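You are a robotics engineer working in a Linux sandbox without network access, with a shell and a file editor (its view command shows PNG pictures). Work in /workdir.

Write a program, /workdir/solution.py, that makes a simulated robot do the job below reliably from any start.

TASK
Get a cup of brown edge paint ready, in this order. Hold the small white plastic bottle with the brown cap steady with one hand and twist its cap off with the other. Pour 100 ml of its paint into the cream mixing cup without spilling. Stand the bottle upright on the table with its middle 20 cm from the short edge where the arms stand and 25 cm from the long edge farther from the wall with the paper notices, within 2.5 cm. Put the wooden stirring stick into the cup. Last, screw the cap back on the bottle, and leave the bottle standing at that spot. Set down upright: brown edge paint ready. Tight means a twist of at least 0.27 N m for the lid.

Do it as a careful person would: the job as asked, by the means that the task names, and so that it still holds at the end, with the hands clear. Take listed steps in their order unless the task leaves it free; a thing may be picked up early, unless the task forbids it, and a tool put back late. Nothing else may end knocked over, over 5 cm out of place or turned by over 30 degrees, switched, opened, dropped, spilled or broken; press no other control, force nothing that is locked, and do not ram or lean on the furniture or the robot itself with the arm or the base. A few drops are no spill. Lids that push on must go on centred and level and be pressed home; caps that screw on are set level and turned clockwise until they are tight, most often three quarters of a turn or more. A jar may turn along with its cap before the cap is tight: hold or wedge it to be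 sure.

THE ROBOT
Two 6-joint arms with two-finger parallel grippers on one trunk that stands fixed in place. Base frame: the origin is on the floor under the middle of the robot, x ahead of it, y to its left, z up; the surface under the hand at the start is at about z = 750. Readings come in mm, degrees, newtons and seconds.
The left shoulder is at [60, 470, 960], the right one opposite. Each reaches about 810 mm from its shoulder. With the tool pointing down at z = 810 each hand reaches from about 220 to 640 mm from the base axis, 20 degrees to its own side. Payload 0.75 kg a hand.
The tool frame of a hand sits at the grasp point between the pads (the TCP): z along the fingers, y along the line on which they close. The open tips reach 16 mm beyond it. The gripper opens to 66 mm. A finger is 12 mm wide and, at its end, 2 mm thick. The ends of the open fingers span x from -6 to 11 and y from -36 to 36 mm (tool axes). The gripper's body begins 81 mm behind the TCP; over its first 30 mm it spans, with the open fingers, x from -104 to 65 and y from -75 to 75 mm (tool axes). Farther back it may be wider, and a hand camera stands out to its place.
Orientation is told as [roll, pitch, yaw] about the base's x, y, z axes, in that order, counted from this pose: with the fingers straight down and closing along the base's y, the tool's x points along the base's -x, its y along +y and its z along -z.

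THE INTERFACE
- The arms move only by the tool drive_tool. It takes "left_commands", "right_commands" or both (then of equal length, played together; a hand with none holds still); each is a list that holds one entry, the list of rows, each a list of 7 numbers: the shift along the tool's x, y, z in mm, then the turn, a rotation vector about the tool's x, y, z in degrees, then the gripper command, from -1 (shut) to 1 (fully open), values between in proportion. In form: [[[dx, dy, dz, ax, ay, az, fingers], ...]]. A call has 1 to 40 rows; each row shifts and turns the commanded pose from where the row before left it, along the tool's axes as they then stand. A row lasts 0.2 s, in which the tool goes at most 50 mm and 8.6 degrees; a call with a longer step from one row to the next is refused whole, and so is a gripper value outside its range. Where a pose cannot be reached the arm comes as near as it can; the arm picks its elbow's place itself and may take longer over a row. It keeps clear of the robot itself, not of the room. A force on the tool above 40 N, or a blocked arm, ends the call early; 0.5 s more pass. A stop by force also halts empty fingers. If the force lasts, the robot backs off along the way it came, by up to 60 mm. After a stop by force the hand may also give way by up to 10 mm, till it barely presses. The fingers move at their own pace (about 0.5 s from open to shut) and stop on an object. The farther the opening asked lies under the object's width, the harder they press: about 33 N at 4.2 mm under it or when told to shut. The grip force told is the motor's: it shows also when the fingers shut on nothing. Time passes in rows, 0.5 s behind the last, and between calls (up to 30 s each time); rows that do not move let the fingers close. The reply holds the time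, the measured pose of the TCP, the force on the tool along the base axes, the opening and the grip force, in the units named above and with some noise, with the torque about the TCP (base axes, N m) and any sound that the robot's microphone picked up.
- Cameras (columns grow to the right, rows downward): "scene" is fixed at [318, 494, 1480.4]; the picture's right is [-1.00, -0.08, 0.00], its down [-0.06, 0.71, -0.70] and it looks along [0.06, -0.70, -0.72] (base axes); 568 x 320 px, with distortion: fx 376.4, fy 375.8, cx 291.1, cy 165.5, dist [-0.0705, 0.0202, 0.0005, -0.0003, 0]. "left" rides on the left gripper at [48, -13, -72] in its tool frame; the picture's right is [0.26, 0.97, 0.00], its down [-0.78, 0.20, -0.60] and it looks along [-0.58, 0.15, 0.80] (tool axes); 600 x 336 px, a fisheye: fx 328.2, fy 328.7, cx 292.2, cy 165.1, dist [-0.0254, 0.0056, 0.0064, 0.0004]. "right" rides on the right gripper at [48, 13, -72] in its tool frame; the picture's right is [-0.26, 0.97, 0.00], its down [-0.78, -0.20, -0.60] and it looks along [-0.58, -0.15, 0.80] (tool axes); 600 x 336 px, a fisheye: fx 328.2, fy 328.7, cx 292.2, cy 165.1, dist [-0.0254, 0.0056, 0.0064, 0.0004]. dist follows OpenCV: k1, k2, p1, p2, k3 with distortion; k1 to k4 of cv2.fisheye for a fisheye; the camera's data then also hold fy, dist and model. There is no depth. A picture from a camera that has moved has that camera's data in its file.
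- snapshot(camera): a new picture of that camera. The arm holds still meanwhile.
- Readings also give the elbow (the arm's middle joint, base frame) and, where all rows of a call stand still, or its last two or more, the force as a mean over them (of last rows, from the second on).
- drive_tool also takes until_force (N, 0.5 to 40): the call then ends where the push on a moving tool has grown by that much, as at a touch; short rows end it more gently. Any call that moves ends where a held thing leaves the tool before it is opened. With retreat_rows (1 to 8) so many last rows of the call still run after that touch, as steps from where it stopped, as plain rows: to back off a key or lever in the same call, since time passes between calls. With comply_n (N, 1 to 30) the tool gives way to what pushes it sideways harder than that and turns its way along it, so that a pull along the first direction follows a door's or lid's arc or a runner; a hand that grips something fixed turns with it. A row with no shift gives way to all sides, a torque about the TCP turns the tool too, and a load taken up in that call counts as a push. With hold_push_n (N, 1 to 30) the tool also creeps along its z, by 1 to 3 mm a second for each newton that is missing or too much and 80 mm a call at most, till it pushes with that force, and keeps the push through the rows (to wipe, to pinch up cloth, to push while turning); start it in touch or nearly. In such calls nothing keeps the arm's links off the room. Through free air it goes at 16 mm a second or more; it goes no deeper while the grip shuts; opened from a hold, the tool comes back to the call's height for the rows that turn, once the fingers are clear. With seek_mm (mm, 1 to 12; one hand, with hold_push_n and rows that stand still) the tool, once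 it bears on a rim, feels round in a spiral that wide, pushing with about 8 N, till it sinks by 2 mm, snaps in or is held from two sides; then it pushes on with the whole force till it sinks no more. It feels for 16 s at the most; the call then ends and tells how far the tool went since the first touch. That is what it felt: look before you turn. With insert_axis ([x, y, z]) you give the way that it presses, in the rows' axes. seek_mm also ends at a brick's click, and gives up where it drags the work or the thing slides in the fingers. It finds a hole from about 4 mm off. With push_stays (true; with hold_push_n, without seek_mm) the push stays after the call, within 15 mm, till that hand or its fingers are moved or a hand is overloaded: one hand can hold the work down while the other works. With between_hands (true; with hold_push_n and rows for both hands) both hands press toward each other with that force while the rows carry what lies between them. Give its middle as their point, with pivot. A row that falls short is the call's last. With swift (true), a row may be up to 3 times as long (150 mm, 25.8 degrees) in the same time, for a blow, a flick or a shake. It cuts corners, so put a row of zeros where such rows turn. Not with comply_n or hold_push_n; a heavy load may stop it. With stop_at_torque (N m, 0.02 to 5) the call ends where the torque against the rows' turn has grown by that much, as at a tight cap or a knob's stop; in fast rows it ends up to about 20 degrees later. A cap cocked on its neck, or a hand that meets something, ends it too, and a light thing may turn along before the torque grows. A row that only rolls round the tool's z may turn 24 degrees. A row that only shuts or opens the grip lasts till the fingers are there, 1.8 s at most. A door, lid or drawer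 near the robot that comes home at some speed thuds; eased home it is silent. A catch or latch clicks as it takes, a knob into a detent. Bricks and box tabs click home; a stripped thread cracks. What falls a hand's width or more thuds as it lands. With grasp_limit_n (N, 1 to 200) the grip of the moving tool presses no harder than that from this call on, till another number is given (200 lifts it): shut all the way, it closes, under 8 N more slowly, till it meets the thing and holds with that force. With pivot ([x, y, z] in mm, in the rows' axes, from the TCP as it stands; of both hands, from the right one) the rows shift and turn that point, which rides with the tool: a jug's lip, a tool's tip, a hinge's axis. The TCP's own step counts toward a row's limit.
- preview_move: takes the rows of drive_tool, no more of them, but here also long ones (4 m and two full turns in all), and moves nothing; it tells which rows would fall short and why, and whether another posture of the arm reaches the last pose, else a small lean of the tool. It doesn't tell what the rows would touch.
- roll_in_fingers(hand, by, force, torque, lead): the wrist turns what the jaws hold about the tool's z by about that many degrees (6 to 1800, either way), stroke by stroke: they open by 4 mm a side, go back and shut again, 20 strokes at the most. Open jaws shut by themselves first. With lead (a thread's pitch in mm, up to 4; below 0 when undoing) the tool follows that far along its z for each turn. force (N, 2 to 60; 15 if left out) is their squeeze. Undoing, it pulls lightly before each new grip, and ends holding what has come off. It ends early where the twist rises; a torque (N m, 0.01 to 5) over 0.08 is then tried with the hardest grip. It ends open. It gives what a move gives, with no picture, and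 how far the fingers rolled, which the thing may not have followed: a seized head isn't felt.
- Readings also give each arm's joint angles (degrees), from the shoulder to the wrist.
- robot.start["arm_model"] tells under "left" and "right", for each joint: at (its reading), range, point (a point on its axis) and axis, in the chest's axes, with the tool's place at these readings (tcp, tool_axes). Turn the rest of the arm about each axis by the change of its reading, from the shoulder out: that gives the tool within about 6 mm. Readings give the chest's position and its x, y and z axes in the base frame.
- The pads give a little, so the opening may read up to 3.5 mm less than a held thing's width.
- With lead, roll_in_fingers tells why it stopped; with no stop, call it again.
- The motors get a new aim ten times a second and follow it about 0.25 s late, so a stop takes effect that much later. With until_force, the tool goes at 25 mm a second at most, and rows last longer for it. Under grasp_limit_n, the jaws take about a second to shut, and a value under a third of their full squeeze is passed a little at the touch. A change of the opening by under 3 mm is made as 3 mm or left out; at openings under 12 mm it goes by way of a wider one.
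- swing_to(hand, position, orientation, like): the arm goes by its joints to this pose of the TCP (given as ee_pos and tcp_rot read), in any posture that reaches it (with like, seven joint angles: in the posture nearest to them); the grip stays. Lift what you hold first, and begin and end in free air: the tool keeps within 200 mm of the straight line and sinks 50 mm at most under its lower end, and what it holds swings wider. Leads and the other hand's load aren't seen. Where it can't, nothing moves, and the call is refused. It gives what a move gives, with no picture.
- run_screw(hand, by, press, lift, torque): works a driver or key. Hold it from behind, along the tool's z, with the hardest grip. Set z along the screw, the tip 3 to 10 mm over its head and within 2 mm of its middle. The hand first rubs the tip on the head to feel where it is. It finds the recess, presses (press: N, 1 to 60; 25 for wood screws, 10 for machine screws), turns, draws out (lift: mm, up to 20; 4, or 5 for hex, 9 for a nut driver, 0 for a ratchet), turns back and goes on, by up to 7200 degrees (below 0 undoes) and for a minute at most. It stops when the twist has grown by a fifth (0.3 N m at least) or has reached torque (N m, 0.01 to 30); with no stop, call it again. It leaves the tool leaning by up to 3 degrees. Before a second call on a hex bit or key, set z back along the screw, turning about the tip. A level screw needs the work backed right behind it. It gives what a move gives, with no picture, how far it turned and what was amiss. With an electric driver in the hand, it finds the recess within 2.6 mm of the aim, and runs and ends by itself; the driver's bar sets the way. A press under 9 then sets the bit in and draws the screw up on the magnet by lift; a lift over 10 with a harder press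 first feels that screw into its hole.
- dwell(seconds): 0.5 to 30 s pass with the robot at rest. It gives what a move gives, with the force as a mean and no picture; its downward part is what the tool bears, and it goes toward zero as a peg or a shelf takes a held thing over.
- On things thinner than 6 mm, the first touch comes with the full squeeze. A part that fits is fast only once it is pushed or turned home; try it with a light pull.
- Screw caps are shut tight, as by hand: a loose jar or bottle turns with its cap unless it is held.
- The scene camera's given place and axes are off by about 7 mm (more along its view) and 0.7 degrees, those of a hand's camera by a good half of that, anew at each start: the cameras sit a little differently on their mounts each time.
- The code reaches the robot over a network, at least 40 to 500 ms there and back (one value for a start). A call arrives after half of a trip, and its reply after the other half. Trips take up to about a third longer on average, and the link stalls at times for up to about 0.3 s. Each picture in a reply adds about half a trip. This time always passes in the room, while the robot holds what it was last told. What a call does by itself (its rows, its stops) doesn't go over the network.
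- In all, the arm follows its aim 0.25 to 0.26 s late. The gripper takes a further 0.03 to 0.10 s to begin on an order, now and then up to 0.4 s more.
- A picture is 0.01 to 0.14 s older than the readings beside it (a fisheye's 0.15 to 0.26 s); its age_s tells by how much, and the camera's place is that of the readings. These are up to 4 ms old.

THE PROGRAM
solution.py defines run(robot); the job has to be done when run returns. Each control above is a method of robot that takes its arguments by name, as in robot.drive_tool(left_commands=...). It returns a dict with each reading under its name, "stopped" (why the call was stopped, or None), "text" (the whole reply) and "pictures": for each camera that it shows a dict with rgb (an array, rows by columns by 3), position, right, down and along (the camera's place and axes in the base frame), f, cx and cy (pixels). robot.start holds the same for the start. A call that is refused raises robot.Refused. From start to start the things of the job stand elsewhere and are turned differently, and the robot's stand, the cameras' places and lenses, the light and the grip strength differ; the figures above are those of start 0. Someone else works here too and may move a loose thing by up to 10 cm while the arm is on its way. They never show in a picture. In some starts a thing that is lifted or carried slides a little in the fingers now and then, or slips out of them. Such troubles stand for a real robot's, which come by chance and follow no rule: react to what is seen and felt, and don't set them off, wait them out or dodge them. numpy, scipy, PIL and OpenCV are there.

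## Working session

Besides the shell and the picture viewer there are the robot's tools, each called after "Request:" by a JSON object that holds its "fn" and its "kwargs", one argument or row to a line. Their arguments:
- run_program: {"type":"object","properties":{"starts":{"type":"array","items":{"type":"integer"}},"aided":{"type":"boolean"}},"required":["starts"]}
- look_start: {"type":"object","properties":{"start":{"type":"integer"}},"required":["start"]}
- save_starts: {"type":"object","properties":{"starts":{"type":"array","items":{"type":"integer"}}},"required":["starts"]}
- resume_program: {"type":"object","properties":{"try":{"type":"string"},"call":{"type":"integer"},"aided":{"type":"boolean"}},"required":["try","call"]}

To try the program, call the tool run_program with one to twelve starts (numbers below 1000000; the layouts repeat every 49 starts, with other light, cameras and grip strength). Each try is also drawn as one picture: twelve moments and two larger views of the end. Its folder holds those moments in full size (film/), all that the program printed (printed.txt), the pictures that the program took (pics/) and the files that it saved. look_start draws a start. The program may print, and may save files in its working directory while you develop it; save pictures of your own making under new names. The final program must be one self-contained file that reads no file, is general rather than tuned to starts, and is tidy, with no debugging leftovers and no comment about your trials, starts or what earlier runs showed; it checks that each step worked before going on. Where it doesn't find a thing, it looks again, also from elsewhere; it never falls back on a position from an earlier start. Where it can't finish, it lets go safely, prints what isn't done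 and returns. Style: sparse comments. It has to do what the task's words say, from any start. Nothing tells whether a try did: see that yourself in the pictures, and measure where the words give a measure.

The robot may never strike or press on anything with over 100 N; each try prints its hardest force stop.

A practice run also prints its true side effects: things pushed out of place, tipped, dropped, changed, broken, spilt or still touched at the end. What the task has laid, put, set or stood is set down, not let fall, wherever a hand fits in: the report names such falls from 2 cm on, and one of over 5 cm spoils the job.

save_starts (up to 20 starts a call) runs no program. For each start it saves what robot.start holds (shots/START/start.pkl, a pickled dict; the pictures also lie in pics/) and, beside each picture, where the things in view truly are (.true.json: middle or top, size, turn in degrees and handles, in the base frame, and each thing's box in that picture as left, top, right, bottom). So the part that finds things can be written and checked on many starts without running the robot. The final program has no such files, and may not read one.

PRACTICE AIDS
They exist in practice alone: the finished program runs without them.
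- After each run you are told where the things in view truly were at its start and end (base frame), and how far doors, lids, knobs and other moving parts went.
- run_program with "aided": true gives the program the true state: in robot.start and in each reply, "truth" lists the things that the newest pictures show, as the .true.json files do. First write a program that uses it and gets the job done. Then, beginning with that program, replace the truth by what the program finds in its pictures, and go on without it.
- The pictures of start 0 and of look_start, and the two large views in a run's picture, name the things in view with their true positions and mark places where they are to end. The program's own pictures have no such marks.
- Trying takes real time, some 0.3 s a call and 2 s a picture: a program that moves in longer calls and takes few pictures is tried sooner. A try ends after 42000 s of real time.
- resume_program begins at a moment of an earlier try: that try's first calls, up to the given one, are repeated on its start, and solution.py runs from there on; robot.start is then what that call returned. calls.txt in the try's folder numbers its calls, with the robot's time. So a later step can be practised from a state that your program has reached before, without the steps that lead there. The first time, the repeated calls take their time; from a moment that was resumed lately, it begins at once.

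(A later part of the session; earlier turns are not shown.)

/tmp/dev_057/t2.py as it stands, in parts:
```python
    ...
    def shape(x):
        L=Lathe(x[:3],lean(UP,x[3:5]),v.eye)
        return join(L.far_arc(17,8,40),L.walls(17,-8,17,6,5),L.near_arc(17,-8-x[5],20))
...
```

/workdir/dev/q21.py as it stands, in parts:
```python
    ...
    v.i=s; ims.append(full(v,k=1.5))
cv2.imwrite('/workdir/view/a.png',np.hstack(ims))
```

Request:
{"fn": "run_program", "kwargs": {
  "starts": [39227,39229,39230,39231,39232,39234,39235,39237,39239,39241,39243,44102]
}}

```text
start 39227: the program ran to its end; ended at 484 s after 312 calls; force stops 0; side effects: none; picture: runs/063_start39227/film.png
truly, at the start (base frame, mm): brown paint bottle middle [511.0, -54.0, 824.0], turned 169.0 degrees; mixing cup middle [628.0, 26.0, 795.0], turned 9.0 degrees; steel table top [830.0, -220.0, 750.0], turned -90.0 degrees; stirring stick middle [329.0, 9.0, 752.0], turned -40.0 degrees; lid middle [511.0, -54.0, 893.0], turned 169.0 degrees; leather tab middle [339.0, -272.0, 751.0], turned -40.0 degrees; leather tab middle [399.0, -224.0, 751.0], turned -45.0 degrees; leather tab middle [347.0, -286.0, 753.0], turned -79.0 degrees; leather tab middle [382.0, -270.0, 754.0], turned 33.0 degrees; leather tab middle [370.0, -275.0, 752.0], turned 75.0 degrees; leather tab middle [246.0, -286.0, 751.0], turned -66.0 degrees; leather tab middle [419.0, -258.0, 758.0], turned 1.0 degrees; leather tab middle [270.0, -297.0, 751.0], turned -68.0 degrees; leather tab middle [409.0, -277.0, 757.0], turned 5.0 degrees; leather tab middle [416.0, -268.0, 756.0], turned -33.0 degrees; leather tab middle [365.0, -298.0, 751.0], turned -96.0 degrees
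truly, at the end (base frame, mm): brown paint bottle middle [405.0, -87.0, 824.0], turned 161.0 degrees; mixing cup middle [628.0, 26.0, 795.0], turned 9.0 degrees; steel table top [830.0, -220.0, 750.0], turned -90.0 degrees; stirring stick middle [643.0, 18.0, 819.0], turned -29.0 degrees; pink paint box flap middle [264.0, -452.0, 807.0], turned to -0.0 degrees (shut 0.0, open 115.0); edge paint box middle [260.0, -494.0, 788.0], turned -95.0 degrees; pink box roller middle [258.0, -524.0, 794.0], turned to 0.0 degrees (shut 0.0, open 360.0); round bamboo stand middle [274.0, -498.0, 759.0], turned -90.0 degrees; leather tab middle [240.0, -368.0, 751.0], turned -58.0 degrees; leather tab middle [325.0, -418.0, 755.0], turned -63.0 degrees; leather tab middle [321.0, -375.0, 760.0], turned -30.0 degrees; leather tab middle [319.0, -396.0, 754.0], turned -45.0 degrees; leather tab middle [343.0, -399.0, 759.0], turned -43.0 degrees; leather tab middle [332.0, -376.0, 758.0], turned 3.0 degrees; leather tab middle [344.0, -436.0, 755.0], turned -35.0 degrees; leather tab middle [323.0, -382.0, 753.0], turned -13.0 degrees
truly, parts that move: pink paint box flap turns from 0 (shut) to 115 (open) degrees: -0 at the start, -0 to -0 on the way, -0 at the end; pink box roller turns from 0 (shut) to 360 (open) degrees: 0 at the start, 0 to 0 on the way, 0 at the end
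Brown edge paint ready: 107 ml in the cup, the cap turned to 0.46 N m, the bottle 3 mm from its spot.

start 39229: the program ran to its end; ended at 472 s after 281 calls; force stops 0; side effects: none; picture: runs/063_start39229/film.png
truly, at the start (base frame, mm): brown paint bottle middle [404.0, -79.0, 824.0], turned -33.0 degrees; mixing cup middle [623.0, 16.0, 795.0], turned -39.0 degrees; steel table top [830.0, -270.0, 750.0], turned -90.0 degrees; stirring stick middle [361.0, 85.0, 752.0], turned -165.0 degrees; lid middle [404.0, -79.0, 893.0], turned -33.0 degrees; leather tab middle [399.0, -274.0, 751.0], turned -45.0 degrees; leather tab middle [339.0, -322.0, 751.0], turned -40.0 degrees; leather tab middle [382.0, -320.0, 754.0], turned 33.0 degrees; leather tab middle [370.0, -325.0, 752.0], turned 75.0 degrees; leather tab middle [419.0, -308.0, 758.0], turned 1.0 degrees; leather tab middle [347.0, -336.0, 753.0], turned -79.0 degrees; leather tab middle [416.0, -318.0, 756.0], turned -33.0 degrees; leather tab middle [246.0, -336.0, 751.0], turned -66.0 degrees; leather tab middle [409.0, -327.0, 757.0], turned 5.0 degrees; leather tab middle [426.0, -303.0, 753.0], turned 3.0 degrees; leather tab middle [270.0, -347.0, 751.0], turned -68.0 degrees
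truly, at the end (base frame, mm): brown paint bottle middle [403.0, -142.0, 824.0], turned -36.0 degrees; mixing cup middle [623.0, 16.0, 795.0], turned -39.0 degrees; steel table top [830.0, -270.0, 750.0], turned -90.0 degrees; stirring stick middle [638.0, 9.0, 819.0], turned -22.0 degrees; pink paint box flap middle [264.0, -502.0, 807.0], turned to -0.0 degrees (shut 0.0, open 115.0); edge paint box middle [260.0, -544.0, 788.0], turned -95.0 degrees; pink box roller middle [258.0, -574.0, 794.0], turned to 0.0 degrees (shut 0.0, open 360.0); leather tab middle [240.0, -418.0, 751.0], turned -58.0 degrees; leather tab middle [321.0, -425.0, 760.0], turned -30.0 degrees; leather tab middle [319.0, -446.0, 754.0], turned -45.0 degrees; leather tab middle [332.0, -426.0, 758.0], turned 3.0 degrees; leather tab middle [323.0, -432.0, 753.0], turned -13.0 degrees; leather tab middle [325.0, -468.0, 755.0], turned -63.0 degrees; leather tab middle [224.0, -343.0, 751.0], turned -88.0 degrees; leather tab middle [326.0, -402.0, 754.0], turned 37.0 degrees; leather tab middle [343.0, -449.0, 759.0], turned -43.0 degrees
truly, parts that move: pink paint box flap turns from 0 (shut) to 115 (open) degrees: -0 at the start, -0 to -0 on the way, -0 at the end; pink box roller turns from 0 (shut) to 360 (open) degrees: 0 at the start, 0 to 0 on the way, 0 at the end
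Brown edge paint ready: 104 ml in the cup, the cap turned to 0.46 N m, the bottle 6 mm from its spot.

start 39230: the program ran to its end; ended at 427 s after 281 calls; force stops 0; side effects: none; picture: runs/063_start39230/film.png
truly, at the start (base frame, mm): brown paint bottle middle [430.0, -122.0, 824.0], turned 150.0 degrees; mixing cup middle [563.0, 116.0, 795.0], turned -41.0 degrees; steel table top [830.0, -220.0, 750.0], turned -90.0 degrees; stirring stick middle [283.0, 56.0, 752.0], turned 160.0 degrees; lid middle [430.0, -122.0, 893.0], turned 150.0 degrees; leather tab middle [399.0, -224.0, 751.0], turned -45.0 degrees; leather tab middle [339.0, -272.0, 751.0], turned -40.0 degrees; leather tab middle [382.0, -270.0, 754.0], turned 33.0 degrees; leather tab middle [370.0, -275.0, 752.0], turned 75.0 degrees; leather tab middle [419.0, -258.0, 758.0], turned 1.0 degrees; leather tab middle [347.0, -286.0, 753.0], turned -79.0 degrees; leather tab middle [416.0, -268.0, 756.0], turned -33.0 degrees; leather tab middle [409.0, -277.0, 757.0], turned 5.0 degrees; leather tab middle [426.0, -253.0, 753.0], turned 3.0 degrees; leather tab middle [246.0, -286.0, 751.0], turned -66.0 degrees; leather tab middle [270.0, -297.0, 751.0], turned -68.0 degrees
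truly, at the end (base frame, mm): brown paint bottle middle [402.0, -89.0, 824.0], turned 160.0 degrees; mixing cup middle [563.0, 116.0, 795.0], turned -41.0 degrees; steel table top [830.0, -220.0, 750.0], turned -90.0 degrees; stirring stick middle [578.0, 123.0, 819.0], turned -156.0 degrees; pink paint box flap middle [264.0, -452.0, 807.0], turned to -0.0 degrees (shut 0.0, open 115.0); edge paint box middle [260.0, -494.0, 788.0], turned -95.0 degrees; pink box roller middle [258.0, -524.0, 794.0], turned to 0.0 degrees (shut 0.0, open 360.0); round bamboo stand middle [274.0, -498.0, 759.0], turned -90.0 degrees; leather tab middle [240.0, -368.0, 751.0], turned -58.0 degrees; leather tab middle [325.0, -418.0, 755.0], turned -63.0 degrees; leather tab middle [321.0, -375.0, 760.0], turned -30.0 degrees; leather tab middle [319.0, -396.0, 754.0], turned -45.0 degrees; leather tab middle [332.0, -376.0, 758.0], turned 3.0 degrees; leather tab middle [343.0, -399.0, 759.0], turned -43.0 degrees; leather tab middle [323.0, -382.0, 753.0], turned -13.0 degrees; leather tab middle [344.0, -436.0, 755.0], turned -35.0 degrees
truly, parts that move: pink paint box flap turns from 0 (shut) to 115 (open) degrees: -0 at the start, -0 to -0 on the way, -0 at the end; pink box roller turns from 0 (shut) to 360 (open) degrees: 0 at the start, 0 to 0 on the way, 0 at the end
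Brown edge paint ready: 103 ml in the cup, the cap turned to 0.47 N m, the bottle 2 mm from its spot.

start 39231: the program ran to its end; ended at 441 s after 271 calls; force stops 0; side effects: none; picture: runs/063_start39231/film.png
truly, at the start (base frame, mm): brown paint bottle middle [501.0, -72.0, 824.0], turned 135.0 degrees; mixing cup middle [553.0, 125.0, 795.0], turned -174.0 degrees; steel table top [830.0, -170.0, 750.0], turned -90.0 degrees; stirring stick middle [299.0, 156.0, 752.0], turned -13.0 degrees; lid middle [501.0, -72.0, 893.0], turned 135.0 degrees; leather tab middle [399.0, -174.0, 751.0], turned -45.0 degrees; leather tab middle [339.0, -222.0, 751.0], turned -40.0 degrees; leather tab middle [382.0, -220.0, 754.0], turned 33.0 degrees; leather tab middle [370.0, -225.0, 752.0], turned 75.0 degrees; leather tab middle [347.0, -236.0, 753.0], turned -79.0 degrees; leather tab middle [419.0, -208.0, 758.0], turned 1.0 degrees; leather tab middle [409.0, -227.0, 757.0], turned 5.0 degrees; leather tab middle [416.0, -218.0, 756.0], turned -33.0 degrees; leather tab middle [378.0, -267.0, 761.0], turned 74.0 degrees; leather tab middle [408.0, -221.0, 752.0], turned 15.0 degrees; leather tab middle [365.0, -248.0, 751.0], turned -96.0 degrees
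truly, at the end (base frame, mm): brown paint bottle middle [409.0, -39.0, 824.0], turned 129.0 degrees; mixing cup middle [553.0, 125.0, 795.0], turned -174.0 degrees; steel table top [830.0, -170.0, 750.0], turned -90.0 degrees; stirring stick middle [569.0, 130.0, 819.0], turned 17.0 degrees; pink paint box flap middle [264.0, -402.0, 807.0], turned to -0.0 degrees (shut 0.0, open 115.0); pink box roller middle [258.0, -474.0, 794.0], turned to 0.0 degrees (shut 0.0, open 360.0); edge paint box middle [260.0, -444.0, 788.0], turned -95.0 degrees; round bamboo stand middle [274.0, -448.0, 759.0], turned -90.0 degrees; leather tab middle [325.0, -368.0, 755.0], turned -63.0 degrees; leather tab middle [344.0, -386.0, 755.0], turned -35.0 degrees; leather tab middle [360.0, -394.0, 761.0], turned 11.0 degrees; leather tab middle [240.0, -318.0, 751.0], turned -58.0 degrees; leather tab middle [319.0, -346.0, 754.0], turned -45.0 degrees; leather tab middle [339.0, -373.0, 752.0], turned 10.0 degrees; leather tab middle [334.0, -356.0, 752.0], turned 20.0 degrees; leather tab middle [343.0, -349.0, 759.0], turned -43.0 degrees
truly, parts that move: pink paint box flap turns from 0 (shut) to 115 (open) degrees: -0 at the start, -0 to -0 on the way, -0 at the end; pink box roller turns from 0 (shut) to 360 (open) degrees: 0 at the start, 0 to 0 on the way, 0 at the end
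Brown edge paint ready: 96 ml in the cup, the cap turned to 0.46 N m, the bottle 3 mm from its spot.

start 39232: the program ran to its end; ended at 358 s after 258 calls; force stops 0; side effects: none; picture: runs/063_start39232/film.png
truly, at the start (base frame, mm): brown paint bottle middle [353.0, -64.0, 824.0], turned 108.0 degrees; mixing cup middle [519.0, -4.0, 795.0], turned 6.0 degrees; steel table top [830.0, -220.0, 750.0], turned -90.0 degrees; stirring stick middle [245.0, 24.0, 752.0], turned 46.0 degrees; lid middle [353.0, -64.0, 893.0], turned 108.0 degrees; leather tab middle [419.0, -258.0, 758.0], turned 1.0 degrees; leather tab middle [382.0, -270.0, 754.0], turned 33.0 degrees; leather tab middle [399.0, -224.0, 751.0], turned -45.0 degrees; leather tab middle [409.0, -277.0, 757.0], turned 5.0 degrees; leather tab middle [416.0, -268.0, 756.0], turned -33.0 degrees; leather tab middle [370.0, -275.0, 752.0], turned 75.0 degrees; leather tab middle [339.0, -273.0, 751.0], turned -40.0 degrees; leather tab middle [347.0, -286.0, 753.0], turned -79.0 degrees; leather tab middle [378.0, -317.0, 761.0], turned 74.0 degrees; leather tab middle [408.0, -299.0, 758.0], turned -36.0 degrees; leather tab middle [408.0, -272.0, 752.0], turned 15.0 degrees
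truly, at the end (base frame, mm): brown paint bottle middle [403.0, -93.0, 824.0], turned 112.0 degrees; mixing cup middle [519.0, -4.0, 795.0], turned 6.0 degrees; stirring stick middle [534.0, -10.0, 819.0], turned -23.0 degrees; pink paint box flap middle [264.0, -452.0, 807.0], turned to -0.0 degrees (shut 0.0, open 115.0); edge paint box middle [260.0, -494.0, 788.0], turned -95.0 degrees; pink box roller middle [258.0, -524.0, 794.0], turned to 0.0 degrees (shut 0.0, open 360.0); round bamboo stand middle [274.0, -499.0, 759.0], turned -90.0 degrees; leather tab middle [240.0, -368.0, 751.0], turned -58.0 degrees; leather tab middle [325.0, -418.0, 755.0], turned -63.0 degrees; leather tab middle [319.0, -396.0, 754.0], turned -45.0 degrees; leather tab middle [321.0, -375.0, 760.0], turned -30.0 degrees; leather tab middle [343.0, -399.0, 759.0], turned -43.0 degrees; leather tab middle [344.0, -436.0, 755.0], turned -35.0 degrees; leather tab middle [332.0, -376.0, 758.0], turned 3.0 degrees; leather tab middle [339.0, -423.0, 752.0], turned 10.0 degrees; leather tab middle [323.0, -382.0, 753.0], turned -13.0 degrees
truly, parts that move: pink paint box flap turns from 0 (shut) to 115 (open) degrees: -0 at the start, -0 to -0 on the way, -0 at the end; pink box roller turns from 0 (shut) to 360 (open) degrees: 0 at the start, 0 to 0 on the way, 0 at the end
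Brown edge paint ready: 98 ml in the cup, the cap turned to 0.48 N m, the bottle 3 mm from its spot.

start 39234: the program ran to its end; ended at 487 s after 284 calls; force stops 0; side effects: none; picture: runs/063_start39234/film.png
truly, at the start (base frame, mm): brown paint bottle middle [356.0, -167.0, 824.0], turned -38.0 degrees; mixing cup middle [507.0, -62.0, 795.0], turned 175.0 degrees; steel table top [830.0, -220.0, 750.0], turned -90.0 degrees; stirring stick middle [238.0, 95.0, 752.0], turned -111.0 degrees; lid middle [356.0, -167.0, 893.0], turned -38.0 degrees; leather tab middle [382.0, -270.0, 754.0], turned 33.0 degrees; leather tab middle [370.0, -275.0, 752.0], turned 75.0 degrees; leather tab middle [339.0, -272.0, 751.0], turned -40.0 degrees; leather tab middle [347.0, -286.0, 753.0], turned -79.0 degrees; leather tab middle [419.0, -258.0, 758.0], turned 1.0 degrees; leather tab middle [378.0, -317.0, 761.0], turned 74.0 degrees; leather tab middle [409.0, -277.0, 757.0], turned 5.0 degrees; leather tab middle [416.0, -268.0, 756.0], turned -33.0 degrees; leather tab middle [399.0, -224.0, 751.0], turned -45.0 degrees; leather tab middle [408.0, -299.0, 758.0], turned -36.0 degrees; leather tab middle [365.0, -298.0, 751.0], turned -96.0 degrees
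truly, at the end (base frame, mm): brown paint bottle middle [401.0, -95.0, 824.0], turned -30.0 degrees; mixing cup middle [507.0, -62.0, 795.0], turned 175.0 degrees; stirring stick middle [524.0, -59.0, 819.0], turned -171.0 degrees; pink paint box flap middle [264.0, -452.0, 807.0], turned to -0.0 degrees (shut 0.0, open 115.0); pink box roller middle [258.0, -524.0, 794.0], turned to 0.0 degrees (shut 0.0, open 360.0); edge paint box middle [260.0, -494.0, 788.0], turned -95.0 degrees; round bamboo stand middle [274.0, -498.0, 759.0], turned -90.0 degrees; leather tab middle [240.0, -368.0, 751.0], turned -58.0 degrees; leather tab middle [325.0, -418.0, 755.0], turned -63.0 degrees; leather tab middle [319.0, -396.0, 754.0], turned -45.0 degrees; leather tab middle [321.0, -375.0, 760.0], turned -30.0 degrees; leather tab middle [344.0, -436.0, 755.0], turned -35.0 degrees; leather tab middle [343.0, -399.0, 759.0], turned -43.0 degrees; leather tab middle [332.0, -376.0, 758.0], turned 3.0 degrees; leather tab middle [339.0, -423.0, 752.0], turned 10.0 degrees; leather tab middle [334.0, -406.0, 752.0], turned 20.0 degrees
truly, parts that move: pink paint box flap turns from 0 (shut) to 115 (open) degrees: -0 at the start, -0 to -0 on the way, -0 at the end; pink box roller turns from 0 (shut) to 360 (open) degrees: 0 at the start, 0 to 0 on the way, 0 at the end
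Brown edge paint ready: 103 ml in the cup, the cap turned to 0.45 N m, the bottle 1 mm from its spot.

start 39235: the program ran to its end; ended at 385 s after 272 calls; force stops 0; side effects: none; picture: runs/063_start39235/film.png
truly, at the start (base frame, mm): brown paint bottle middle [416.0, -177.0, 824.0], turned 19.0 degrees; mixing cup middle [530.0, 42.0, 795.0], turned 36.0 degrees; steel table top [830.0, -270.0, 750.0], turned -90.0 degrees; stirring stick middle [377.0, 4.0, 752.0], turned 63.0 degrees; lid middle [416.0, -177.0, 893.0], turned 19.0 degrees; leather tab middle [419.0, -308.0, 758.0], turned 1.0 degrees; leather tab middle [399.0, -274.0, 751.0], turned -45.0 degrees; leather tab middle [416.0, -318.0, 756.0], turned -33.0 degrees; leather tab middle [445.0, -320.0, 758.0], turned -39.0 degrees; leather tab middle [409.0, -327.0, 757.0], turned 5.0 degrees; leather tab middle [426.0, -303.0, 753.0], turned 3.0 degrees; leather tab middle [382.0, -320.0, 754.0], turned 33.0 degrees; leather tab middle [472.0, -310.0, 758.0], turned -68.0 degrees; leather tab middle [461.0, -310.0, 756.0], turned 33.0 degrees; leather tab middle [408.0, -349.0, 758.0], turned -36.0 degrees; leather tab middle [414.0, -345.0, 757.0], turned 11.0 degrees
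truly, at the end (base frame, mm): brown paint bottle middle [402.0, -143.0, 824.0], turned 23.0 degrees; mixing cup middle [530.0, 42.0, 795.0], turned 36.0 degrees; steel table top [830.0, -270.0, 750.0], turned -90.0 degrees; stirring stick middle [546.0, 49.0, 820.0], turned 34.0 degrees; pink paint box flap middle [264.0, -502.0, 807.0], turned to -0.0 degrees (shut 0.0, open 115.0); edge paint box middle [260.0, -544.0, 788.0], turned -95.0 degrees; pink box roller middle [258.0, -574.0, 794.0], turned to 0.0 degrees (shut 0.0, open 360.0); leather tab middle [240.0, -418.0, 751.0], turned -58.0 degrees; leather tab middle [321.0, -425.0, 760.0], turned -30.0 degrees; leather tab middle [319.0, -446.0, 754.0], turned -45.0 degrees; leather tab middle [332.0, -426.0, 758.0], turned 3.0 degrees; leather tab middle [325.0, -468.0, 755.0], turned -63.0 degrees; leather tab middle [323.0, -432.0, 753.0], turned -13.0 degrees; round bamboo stand middle [274.0, -548.0, 759.0], turned -90.0 degrees; leather tab middle [343.0, -449.0, 759.0], turned -43.0 degrees; leather tab middle [224.0, -343.0, 751.0], turned -88.0 degrees
truly, parts that move: pink paint box flap turns from 0 (shut) to 115 (open) degrees: -0 at the start, -0 to -0 on the way, -0 at the end; pink box roller turns from 0 (shut) to 360 (open) degrees: 0 at the start, 0 to 0 on the way, 0 at the end
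Brown edge paint ready: 106 ml in the cup, the cap turned to 0.46 N m, the bottle 4 mm from its spot.

start 39237: the program ran to its end; ended at 416 s after 299 calls; force stops 0; side effects: none; picture: runs/063_start39237/film.png
truly, at the start (base frame, mm): brown paint bottle middle [315.0, -207.0, 824.0], turned 81.0 degrees; mixing cup middle [572.0, -57.0, 795.0], turned -161.0 degrees; steel table top [830.0, -220.0, 750.0], turned -90.0 degrees; stirring stick middle [361.0, -20.0, 752.0], turned 9.0 degrees; lid middle [315.0, -207.0, 893.0], turned 81.0 degrees; pink paint box flap middle [264.0, -452.0, 807.0], turned to -0.0 degrees (shut 0.0, open 115.0); leather tab middle [378.0, -317.0, 761.0], turned 74.0 degrees; leather tab middle [362.0, -342.0, 761.0], turned -64.0 degrees; leather tab middle [341.0, -345.0, 758.0], turned 54.0 degrees; leather tab middle [347.0, -286.0, 753.0], turned -79.0 degrees; leather tab middle [385.0, -340.0, 763.0], turned 6.0 degrees; leather tab middle [339.0, -273.0, 751.0], turned -40.0 degrees; leather tab middle [270.0, -297.0, 751.0], turned -68.0 degrees; leather tab middle [321.0, -375.0, 760.0], turned -30.0 degrees; leather tab middle [388.0, -325.0, 759.0], turned -56.0 degrees; leather tab middle [358.0, -348.0, 756.0], turned 25.0 degrees
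truly, at the end (base frame, mm): brown paint bottle middle [401.0, -88.0, 824.0], turned 91.0 degrees; mixing cup middle [572.0, -57.0, 795.0], turned -161.0 degrees; steel table top [830.0, -220.0, 750.0], turned -90.0 degrees; stirring stick middle [575.0, -41.0, 819.0], turned -98.0 degrees; pink paint box flap middle [264.0, -452.0, 807.0], turned to -0.0 degrees (shut 0.0, open 115.0); edge paint box middle [260.0, -494.0, 788.0], turned -95.0 degrees; pink box roller middle [258.0, -524.0, 794.0], turned to 0.0 degrees (shut 0.0, open 360.0); round bamboo stand middle [274.0, -499.0, 759.0], turned -90.0 degrees; leather tab middle [240.0, -368.0, 751.0], turned -58.0 degrees; leather tab middle [325.0, -418.0, 755.0], turned -63.0 degrees; leather tab middle [321.0, -375.0, 760.0], turned -30.0 degrees; leather tab middle [319.0, -396.0, 754.0], turned -45.0 degrees; leather tab middle [332.0, -376.0, 758.0], turned 3.0 degrees; leather tab middle [343.0, -399.0, 759.0], turned -43.0 degrees; leather tab middle [323.0, -382.0, 753.0], turned -13.0 degrees; leather tab middle [334.0, -406.0, 752.0], turned 20.0 degrees
truly, parts that move: pink paint box flap turns from 0 (shut) to 115 (open) degrees: -0 at the start, -0 to -0 on the way, -0 at the end; pink box roller turns from 0 (shut) to 360 (open) degrees: 0 at the start, 0 to 0 on the way, 0 at the end
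Brown edge paint ready: 102 ml in the cup, the cap turned to 0.49 N m, the bottle 2 mm from its spot.

start 39239: the program ran to its end; ended at 538 s after 324 calls; force stops 0; side effects: none; picture: runs/063_start39239/film.png
truly, at the start (base frame, mm): brown paint bottle middle [483.0, -170.0, 824.0], turned -42.0 degrees; mixing cup middle [563.0, -2.0, 795.0], turned -153.0 degrees; steel table top [830.0, -270.0, 750.0], turned -90.0 degrees; stirring stick middle [277.0, -9.0, 752.0], turned 46.0 degrees; lid middle [483.0, -170.0, 893.0], turned -42.0 degrees; leather tab middle [338.0, -323.0, 751.0], turned -40.0 degrees; leather tab middle [347.0, -336.0, 753.0], turned -79.0 degrees; leather tab middle [382.0, -320.0, 754.0], turned 33.0 degrees; leather tab middle [370.0, -325.0, 752.0], turned 75.0 degrees; leather tab middle [399.0, -274.0, 751.0], turned -45.0 degrees; leather tab middle [419.0, -308.0, 758.0], turned 1.0 degrees; leather tab middle [378.0, -367.0, 761.0], turned 74.0 degrees; leather tab middle [409.0, -327.0, 757.0], turned 5.0 degrees; leather tab middle [416.0, -318.0, 756.0], turned -33.0 degrees; leather tab middle [365.0, -348.0, 751.0], turned -96.0 degrees; leather tab middle [270.0, -347.0, 751.0], turned -68.0 degrees
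truly, at the end (base frame, mm): brown paint bottle middle [398.0, -140.0, 824.0], turned -37.0 degrees; mixing cup middle [563.0, -2.0, 795.0], turned -153.0 degrees; steel table top [830.0, -270.0, 750.0], turned -90.0 degrees; stirring stick middle [579.0, -6.0, 819.0], turned -12.0 degrees; pink paint box flap middle [264.0, -502.0, 807.0], turned to -0.0 degrees (shut 0.0, open 115.0); edge paint box middle [260.0, -544.0, 788.0], turned -95.0 degrees; pink box roller middle [258.0, -574.0, 794.0], turned to 0.0 degrees (shut 0.0, open 360.0); leather tab middle [240.0, -418.0, 751.0], turned -58.0 degrees; leather tab middle [321.0, -425.0, 760.0], turned -30.0 degrees; leather tab middle [319.0, -446.0, 754.0], turned -45.0 degrees; leather tab middle [332.0, -426.0, 758.0], turned 3.0 degrees; leather tab middle [224.0, -343.0, 751.0], turned -88.0 degrees; leather tab middle [323.0, -432.0, 753.0], turned -13.0 degrees; leather tab middle [325.0, -468.0, 755.0], turned -63.0 degrees; leather tab middle [326.0, -402.0, 754.0], turned 37.0 degrees; leather tab middle [270.0, -347.0, 751.0], turned -68.0 degrees
truly, parts that move: pink paint box flap turns from 0 (shut) to 115 (open) degrees: -0 at the start, -0 to -0 on the way, -0 at the end; pink box roller turns from 0 (shut) to 360 (open) degrees: 0 at the start, 0 to 0 on the way, 0 at the end
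Brown edge paint ready: 100 ml in the cup, the cap turned to 0.46 N m, the bottle 2 mm from its spot.

start 39241: the program ran to its end; ended at 435 s after 284 calls; force stops 0; side effects: none; picture: runs/063_start39241/film.png
truly, at the start (base frame, mm): brown paint bottle middle [457.0, -98.0, 824.0], turned -115.0 degrees; mixing cup middle [541.0, 2.0, 795.0], turned -142.0 degrees; steel table top [830.0, -220.0, 750.0], turned -90.0 degrees; stirring stick middle [353.0, 102.0, 752.0], turned 40.0 degrees; lid middle [457.0, -98.0, 893.0], turned -115.0 degrees; leather tab middle [246.0, -286.0, 751.0], turned -66.0 degrees; leather tab middle [399.0, -224.0, 751.0], turned -45.0 degrees; leather tab middle [339.0, -273.0, 751.0], turned -40.0 degrees; leather tab middle [270.0, -297.0, 751.0], turned -68.0 degrees; leather tab middle [224.0, -293.0, 751.0], turned -88.0 degrees; leather tab middle [347.0, -286.0, 753.0], turned -79.0 degrees; leather tab middle [370.0, -275.0, 752.0], turned 75.0 degrees; leather tab middle [382.0, -270.0, 754.0], turned 33.0 degrees; leather tab middle [419.0, -258.0, 758.0], turned 1.0 degrees; leather tab middle [416.0, -268.0, 756.0], turned -33.0 degrees; leather tab middle [409.0, -277.0, 757.0], turned 5.0 degrees
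truly, at the end (base frame, mm): brown paint bottle middle [403.0, -92.0, 824.0], turned -130.0 degrees; mixing cup middle [541.0, 2.0, 795.0], turned -142.0 degrees; steel table top [830.0, -220.0, 750.0], turned -90.0 degrees; stirring stick middle [558.0, 1.0, 819.0], turned -3.0 degrees; pink paint box flap middle [264.0, -452.0, 807.0], turned to -0.0 degrees (shut 0.0, open 115.0); edge paint box middle [260.0, -494.0, 788.0], turned -95.0 degrees; pink box roller middle [258.0, -524.0, 794.0], turned to 0.0 degrees (shut 0.0, open 360.0); round bamboo stand middle [274.0, -499.0, 759.0], turned -90.0 degrees; leather tab middle [240.0, -368.0, 751.0], turned -58.0 degrees; leather tab middle [325.0, -418.0, 755.0], turned -63.0 degrees; leather tab middle [321.0, -375.0, 760.0], turned -30.0 degrees; leather tab middle [319.0, -396.0, 754.0], turned -45.0 degrees; leather tab middle [332.0, -376.0, 758.0], turned 3.0 degrees; leather tab middle [343.0, -399.0, 759.0], turned -43.0 degrees; leather tab middle [323.0, -382.0, 753.0], turned -13.0 degrees; leather tab middle [334.0, -406.0, 752.0], turned 20.0 degrees
truly, parts that move: pink paint box flap turns from 0 (shut) to 115 (open) degrees: -0 at the start, -0 to -0 on the way, -0 at the end; pink box roller turns from 0 (shut) to 360 (open) degrees: 0 at the start, 0 to 0 on the way, 0 at the end
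Brown edge paint ready: 98 ml in the cup, the cap turned to 0.47 N m, the bottle 1 mm from its spot.

start 39243: the program ran to its end; ended at 421 s after 302 calls; force stops 0; side effects: none; picture: runs/063_start39243/film.png
truly, at the start (base frame, mm): brown paint bottle middle [424.0, -109.0, 824.0], turned -12.0 degrees; mixing cup middle [521.0, 59.0, 795.0], turned 176.0 degrees; steel table top [880.0, -170.0, 750.0], turned -90.0 degrees; stirring stick middle [436.0, 117.0, 752.0], turned -84.0 degrees; lid middle [424.0, -109.0, 893.0], turned -12.0 degrees; leather tab middle [397.0, -236.0, 753.0], turned -79.0 degrees; leather tab middle [389.0, -223.0, 751.0], turned -40.0 degrees; leather tab middle [428.0, -267.0, 761.0], turned 74.0 degrees; leather tab middle [320.0, -247.0, 751.0], turned -68.0 degrees; leather tab middle [412.0, -292.0, 761.0], turned -64.0 degrees; leather tab middle [420.0, -225.0, 752.0], turned 75.0 degrees; leather tab middle [391.0, -295.0, 758.0], turned 54.0 degrees; leather tab middle [432.0, -220.0, 754.0], turned 33.0 degrees; leather tab middle [415.0, -248.0, 751.0], turned -96.0 degrees; leather tab middle [435.0, -290.0, 763.0], turned 6.0 degrees; leather tab middle [296.0, -236.0, 751.0], turned -66.0 degrees
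truly, at the end (base frame, mm): brown paint bottle middle [453.0, -41.0, 824.0], turned 11.0 degrees; mixing cup middle [521.0, 59.0, 795.0], turned 176.0 degrees; steel table top [880.0, -170.0, 750.0], turned -90.0 degrees; stirring stick middle [538.0, 61.0, 819.0], turned -172.0 degrees; pink paint box flap middle [314.0, -402.0, 807.0], turned to -0.0 degrees (shut 0.0, open 115.0); pink box roller middle [308.0, -474.0, 794.0], turned to 0.0 degrees (shut 0.0, open 360.0); edge paint box middle [310.0, -444.0, 788.0], turned -95.0 degrees; round bamboo stand middle [324.0, -449.0, 759.0], turned -90.0 degrees; leather tab middle [290.0, -318.0, 751.0], turned -58.0 degrees; leather tab middle [375.0, -368.0, 755.0], turned -63.0 degrees; leather tab middle [369.0, -346.0, 754.0], turned -45.0 degrees; leather tab middle [394.0, -386.0, 755.0], turned -35.0 degrees; leather tab middle [389.0, -373.0, 752.0], turned 10.0 degrees; leather tab middle [371.0, -325.0, 760.0], turned -30.0 degrees; leather tab middle [410.0, -394.0, 761.0], turned 11.0 degrees; leather tab middle [384.0, -356.0, 752.0], turned 20.0 degrees
truly, parts that move: pink paint box flap turns from 0 (shut) to 115 (open) degrees: -0 at the start, -0 to -0 on the way, -0 at the end; pink box roller turns from 0 (shut) to 360 (open) degrees: 0 at the start, 0 to 0 on the way, 0 at the end
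Brown edge paint ready: 102 ml in the cup, the cap turned to 0.44 N m, the bottle 3 mm from its spot.

start 44102: the program ran to its end; ended at 475 s after 280 calls; force stops 0; side effects: none; picture: runs/063_start44102/film.png
truly, at the start (base frame, mm): brown paint bottle middle [449.0, -83.0, 824.0], turned -132.0 degrees; mixing cup middle [411.0, 148.0, 795.0], turned -147.0 degrees; steel table top [830.0, -170.0, 750.0], turned -90.0 degrees; stirring stick middle [254.0, 102.0, 752.0], turned -39.0 degrees; lid middle [449.0, -83.0, 893.0], turned -132.0 degrees; leather tab middle [399.0, -174.0, 751.0], turned -45.0 degrees; leather tab middle [419.0, -208.0, 758.0], turned 1.0 degrees; leather tab middle [382.0, -220.0, 754.0], turned 33.0 degrees; leather tab middle [339.0, -222.0, 751.0], turned -40.0 degrees; leather tab middle [370.0, -225.0, 752.0], turned 75.0 degrees; leather tab middle [416.0, -218.0, 756.0], turned -33.0 degrees; leather tab middle [347.0, -236.0, 753.0], turned -79.0 degrees; leather tab middle [409.0, -227.0, 757.0], turned 5.0 degrees; leather tab middle [426.0, -203.0, 753.0], turned 3.0 degrees; leather tab middle [445.0, -220.0, 758.0], turned -39.0 degrees; leather tab middle [365.0, -248.0, 751.0], turned -96.0 degrees
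truly, at the end (base frame, mm): brown paint bottle middle [407.0, -42.0, 824.0], turned -135.0 degrees; mixing cup middle [411.0, 148.0, 795.0], turned -147.0 degrees; steel table top [830.0, -170.0, 750.0], turned -90.0 degrees; stirring stick middle [421.0, 161.0, 819.0], turned 50.0 degrees; pink paint box flap middle [264.0, -402.0, 807.0], turned to -0.0 degrees (shut 0.0, open 115.0); pink box roller middle [258.0, -474.0, 794.0], turned to 0.0 degrees (shut 0.0, open 360.0); edge paint box middle [260.0, -444.0, 788.0], turned -95.0 degrees; round bamboo stand middle [274.0, -448.0, 759.0], turned -90.0 degrees; leather tab middle [325.0, -368.0, 755.0], turned -63.0 degrees; leather tab middle [240.0, -318.0, 751.0], turned -58.0 degrees; leather tab middle [344.0, -386.0, 755.0], turned -35.0 degrees; leather tab middle [360.0, -394.0, 761.0], turned 11.0 degrees; leather tab middle [319.0, -346.0, 754.0], turned -45.0 degrees; leather tab middle [339.0, -373.0, 752.0], turned 10.0 degrees; leather tab middle [321.0, -325.0, 760.0], turned -30.0 degrees; leather tab middle [334.0, -356.0, 752.0], turned 20.0 degrees
truly, parts that move: pink paint box flap turns from 0 (shut) to 115 (open) degrees: -0 at the start, -0 to -0 on the way, -0 at the end; pink box roller turns from 0 (shut) to 360 (open) degrees: 0 at the start, 0 to 0 on the way, 0 at the end
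Brown edge paint ready: 104 ml in the cup, the cap turned to 0.50 N m, the bottle 6 mm from its spot.
```

```bash
cd /workdir; cmp solution.py dev/final_063.py.txt && cmp solution.py runs/063_start44102/solution.py && echo same; python - <<'EOF'
import glob,cv2,numpy as np
ims=[]
for d in sorted(glob.glob('runs/063_*')):
    f=sorted(glob.glob(d+'/film/*.png'))[-1]; im=cv2.imread(f); h,w=im.shape[:2]
    im=cv2.resize(im[int(.45*h):,int(.22*w):int(.72*w)],(480,300),interpolation=cv2.INTER_CUBIC); cv2.putText(im,d[-5:],(4,20),0,.7,(255,0,0),2); ims.append(im)
cv2.imwrite('view/a.png',np.vstack([np.hstack(ims[i:i+4]) for i in range(0,12,4)]))
EOF
```

```text
same
```

View /workdir/view/a.png

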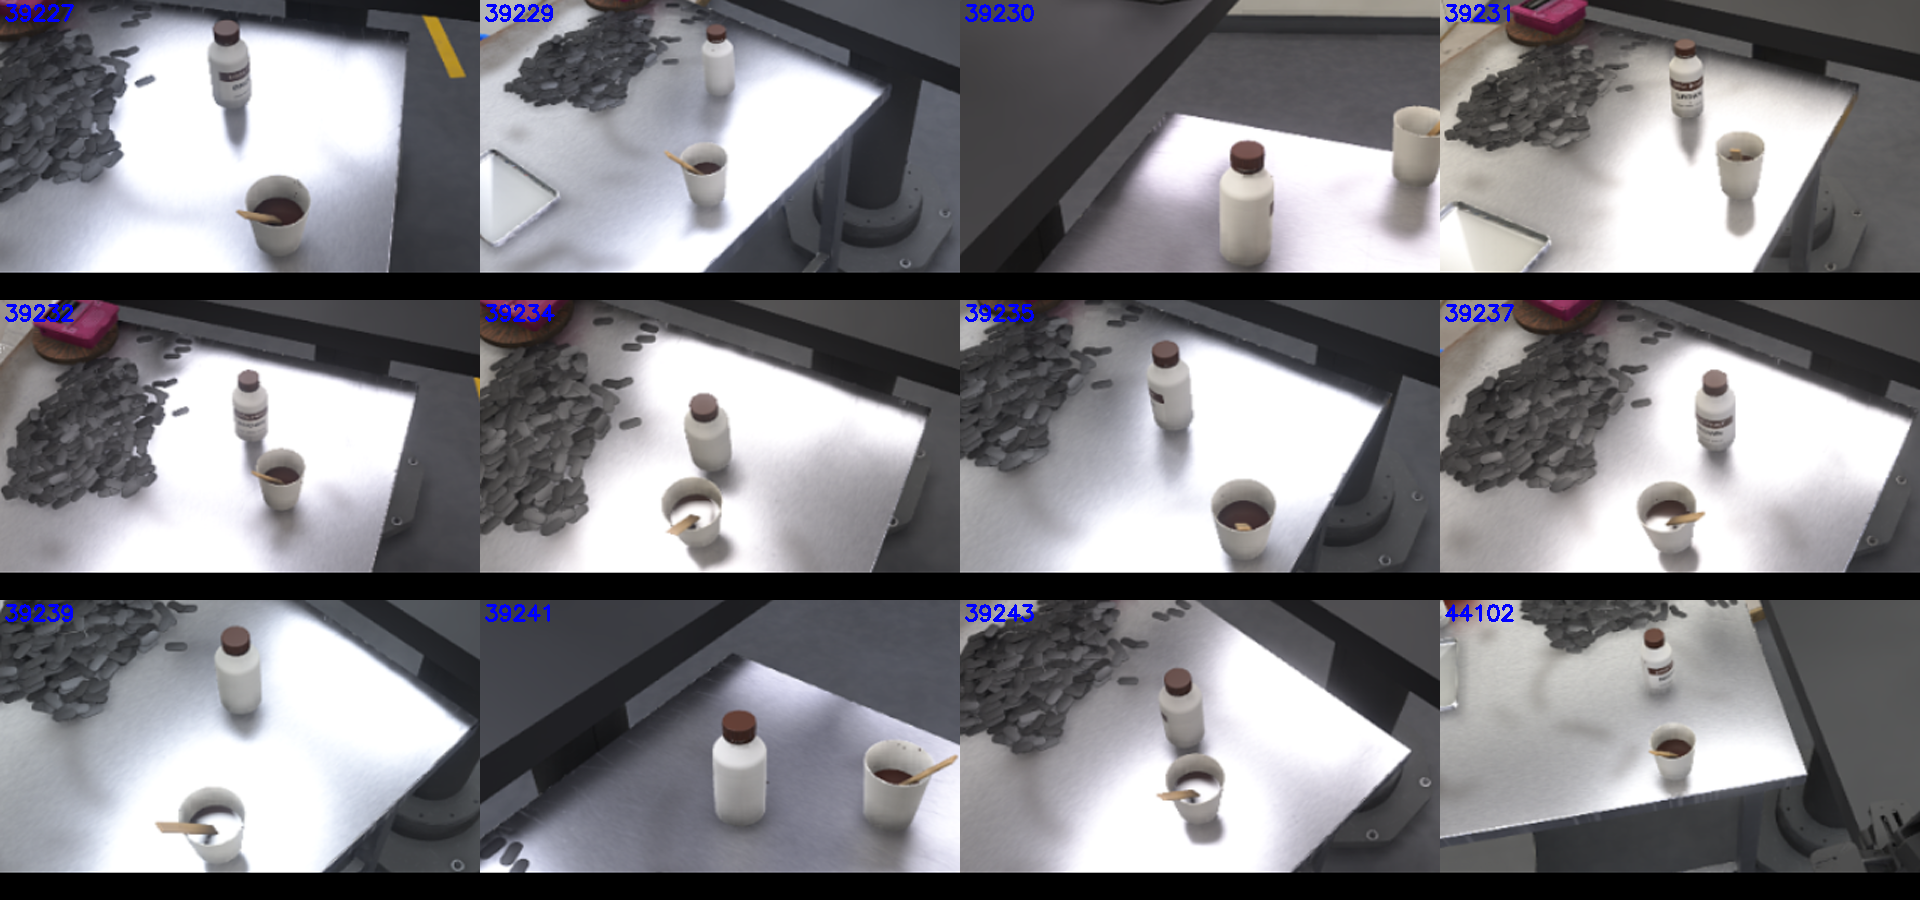

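```bash
cd /workdir; cat /tmp/m_1_?.txt | sort -n | grep "CUP\|RAKE\|FETCH" | sed 's/P:[^)]*)//g' | cut -c1-130
```

```text
9  7 | CUP right 95 [-17.  30.]  CARRY:23/24
12  11 | CUP left 132 [30. 17.] CARRY:7/40 bottle:84/26  CARRY:68/15 FETCH:0/0 bottle:103/7
13  6 |  CARRY:27/24 stick:90/8 RAKEr:0/0
21  5 | CARRY:7/40  CARRY:24/24 RAKEl:0/0
22  6 | CUP right 103 [ 0. 35.]  CARRY:30/24
24  5 | CARRY:7/40  CARRY:32/25 RAKEl:0/0
33  8 | CUP left 128 [18. 30.] CARRY:7/40 bottle:80/40  CARRY:81/34 bottle:88/28
44  5 |  CARRY:23/25 RAKEl:0/0
```

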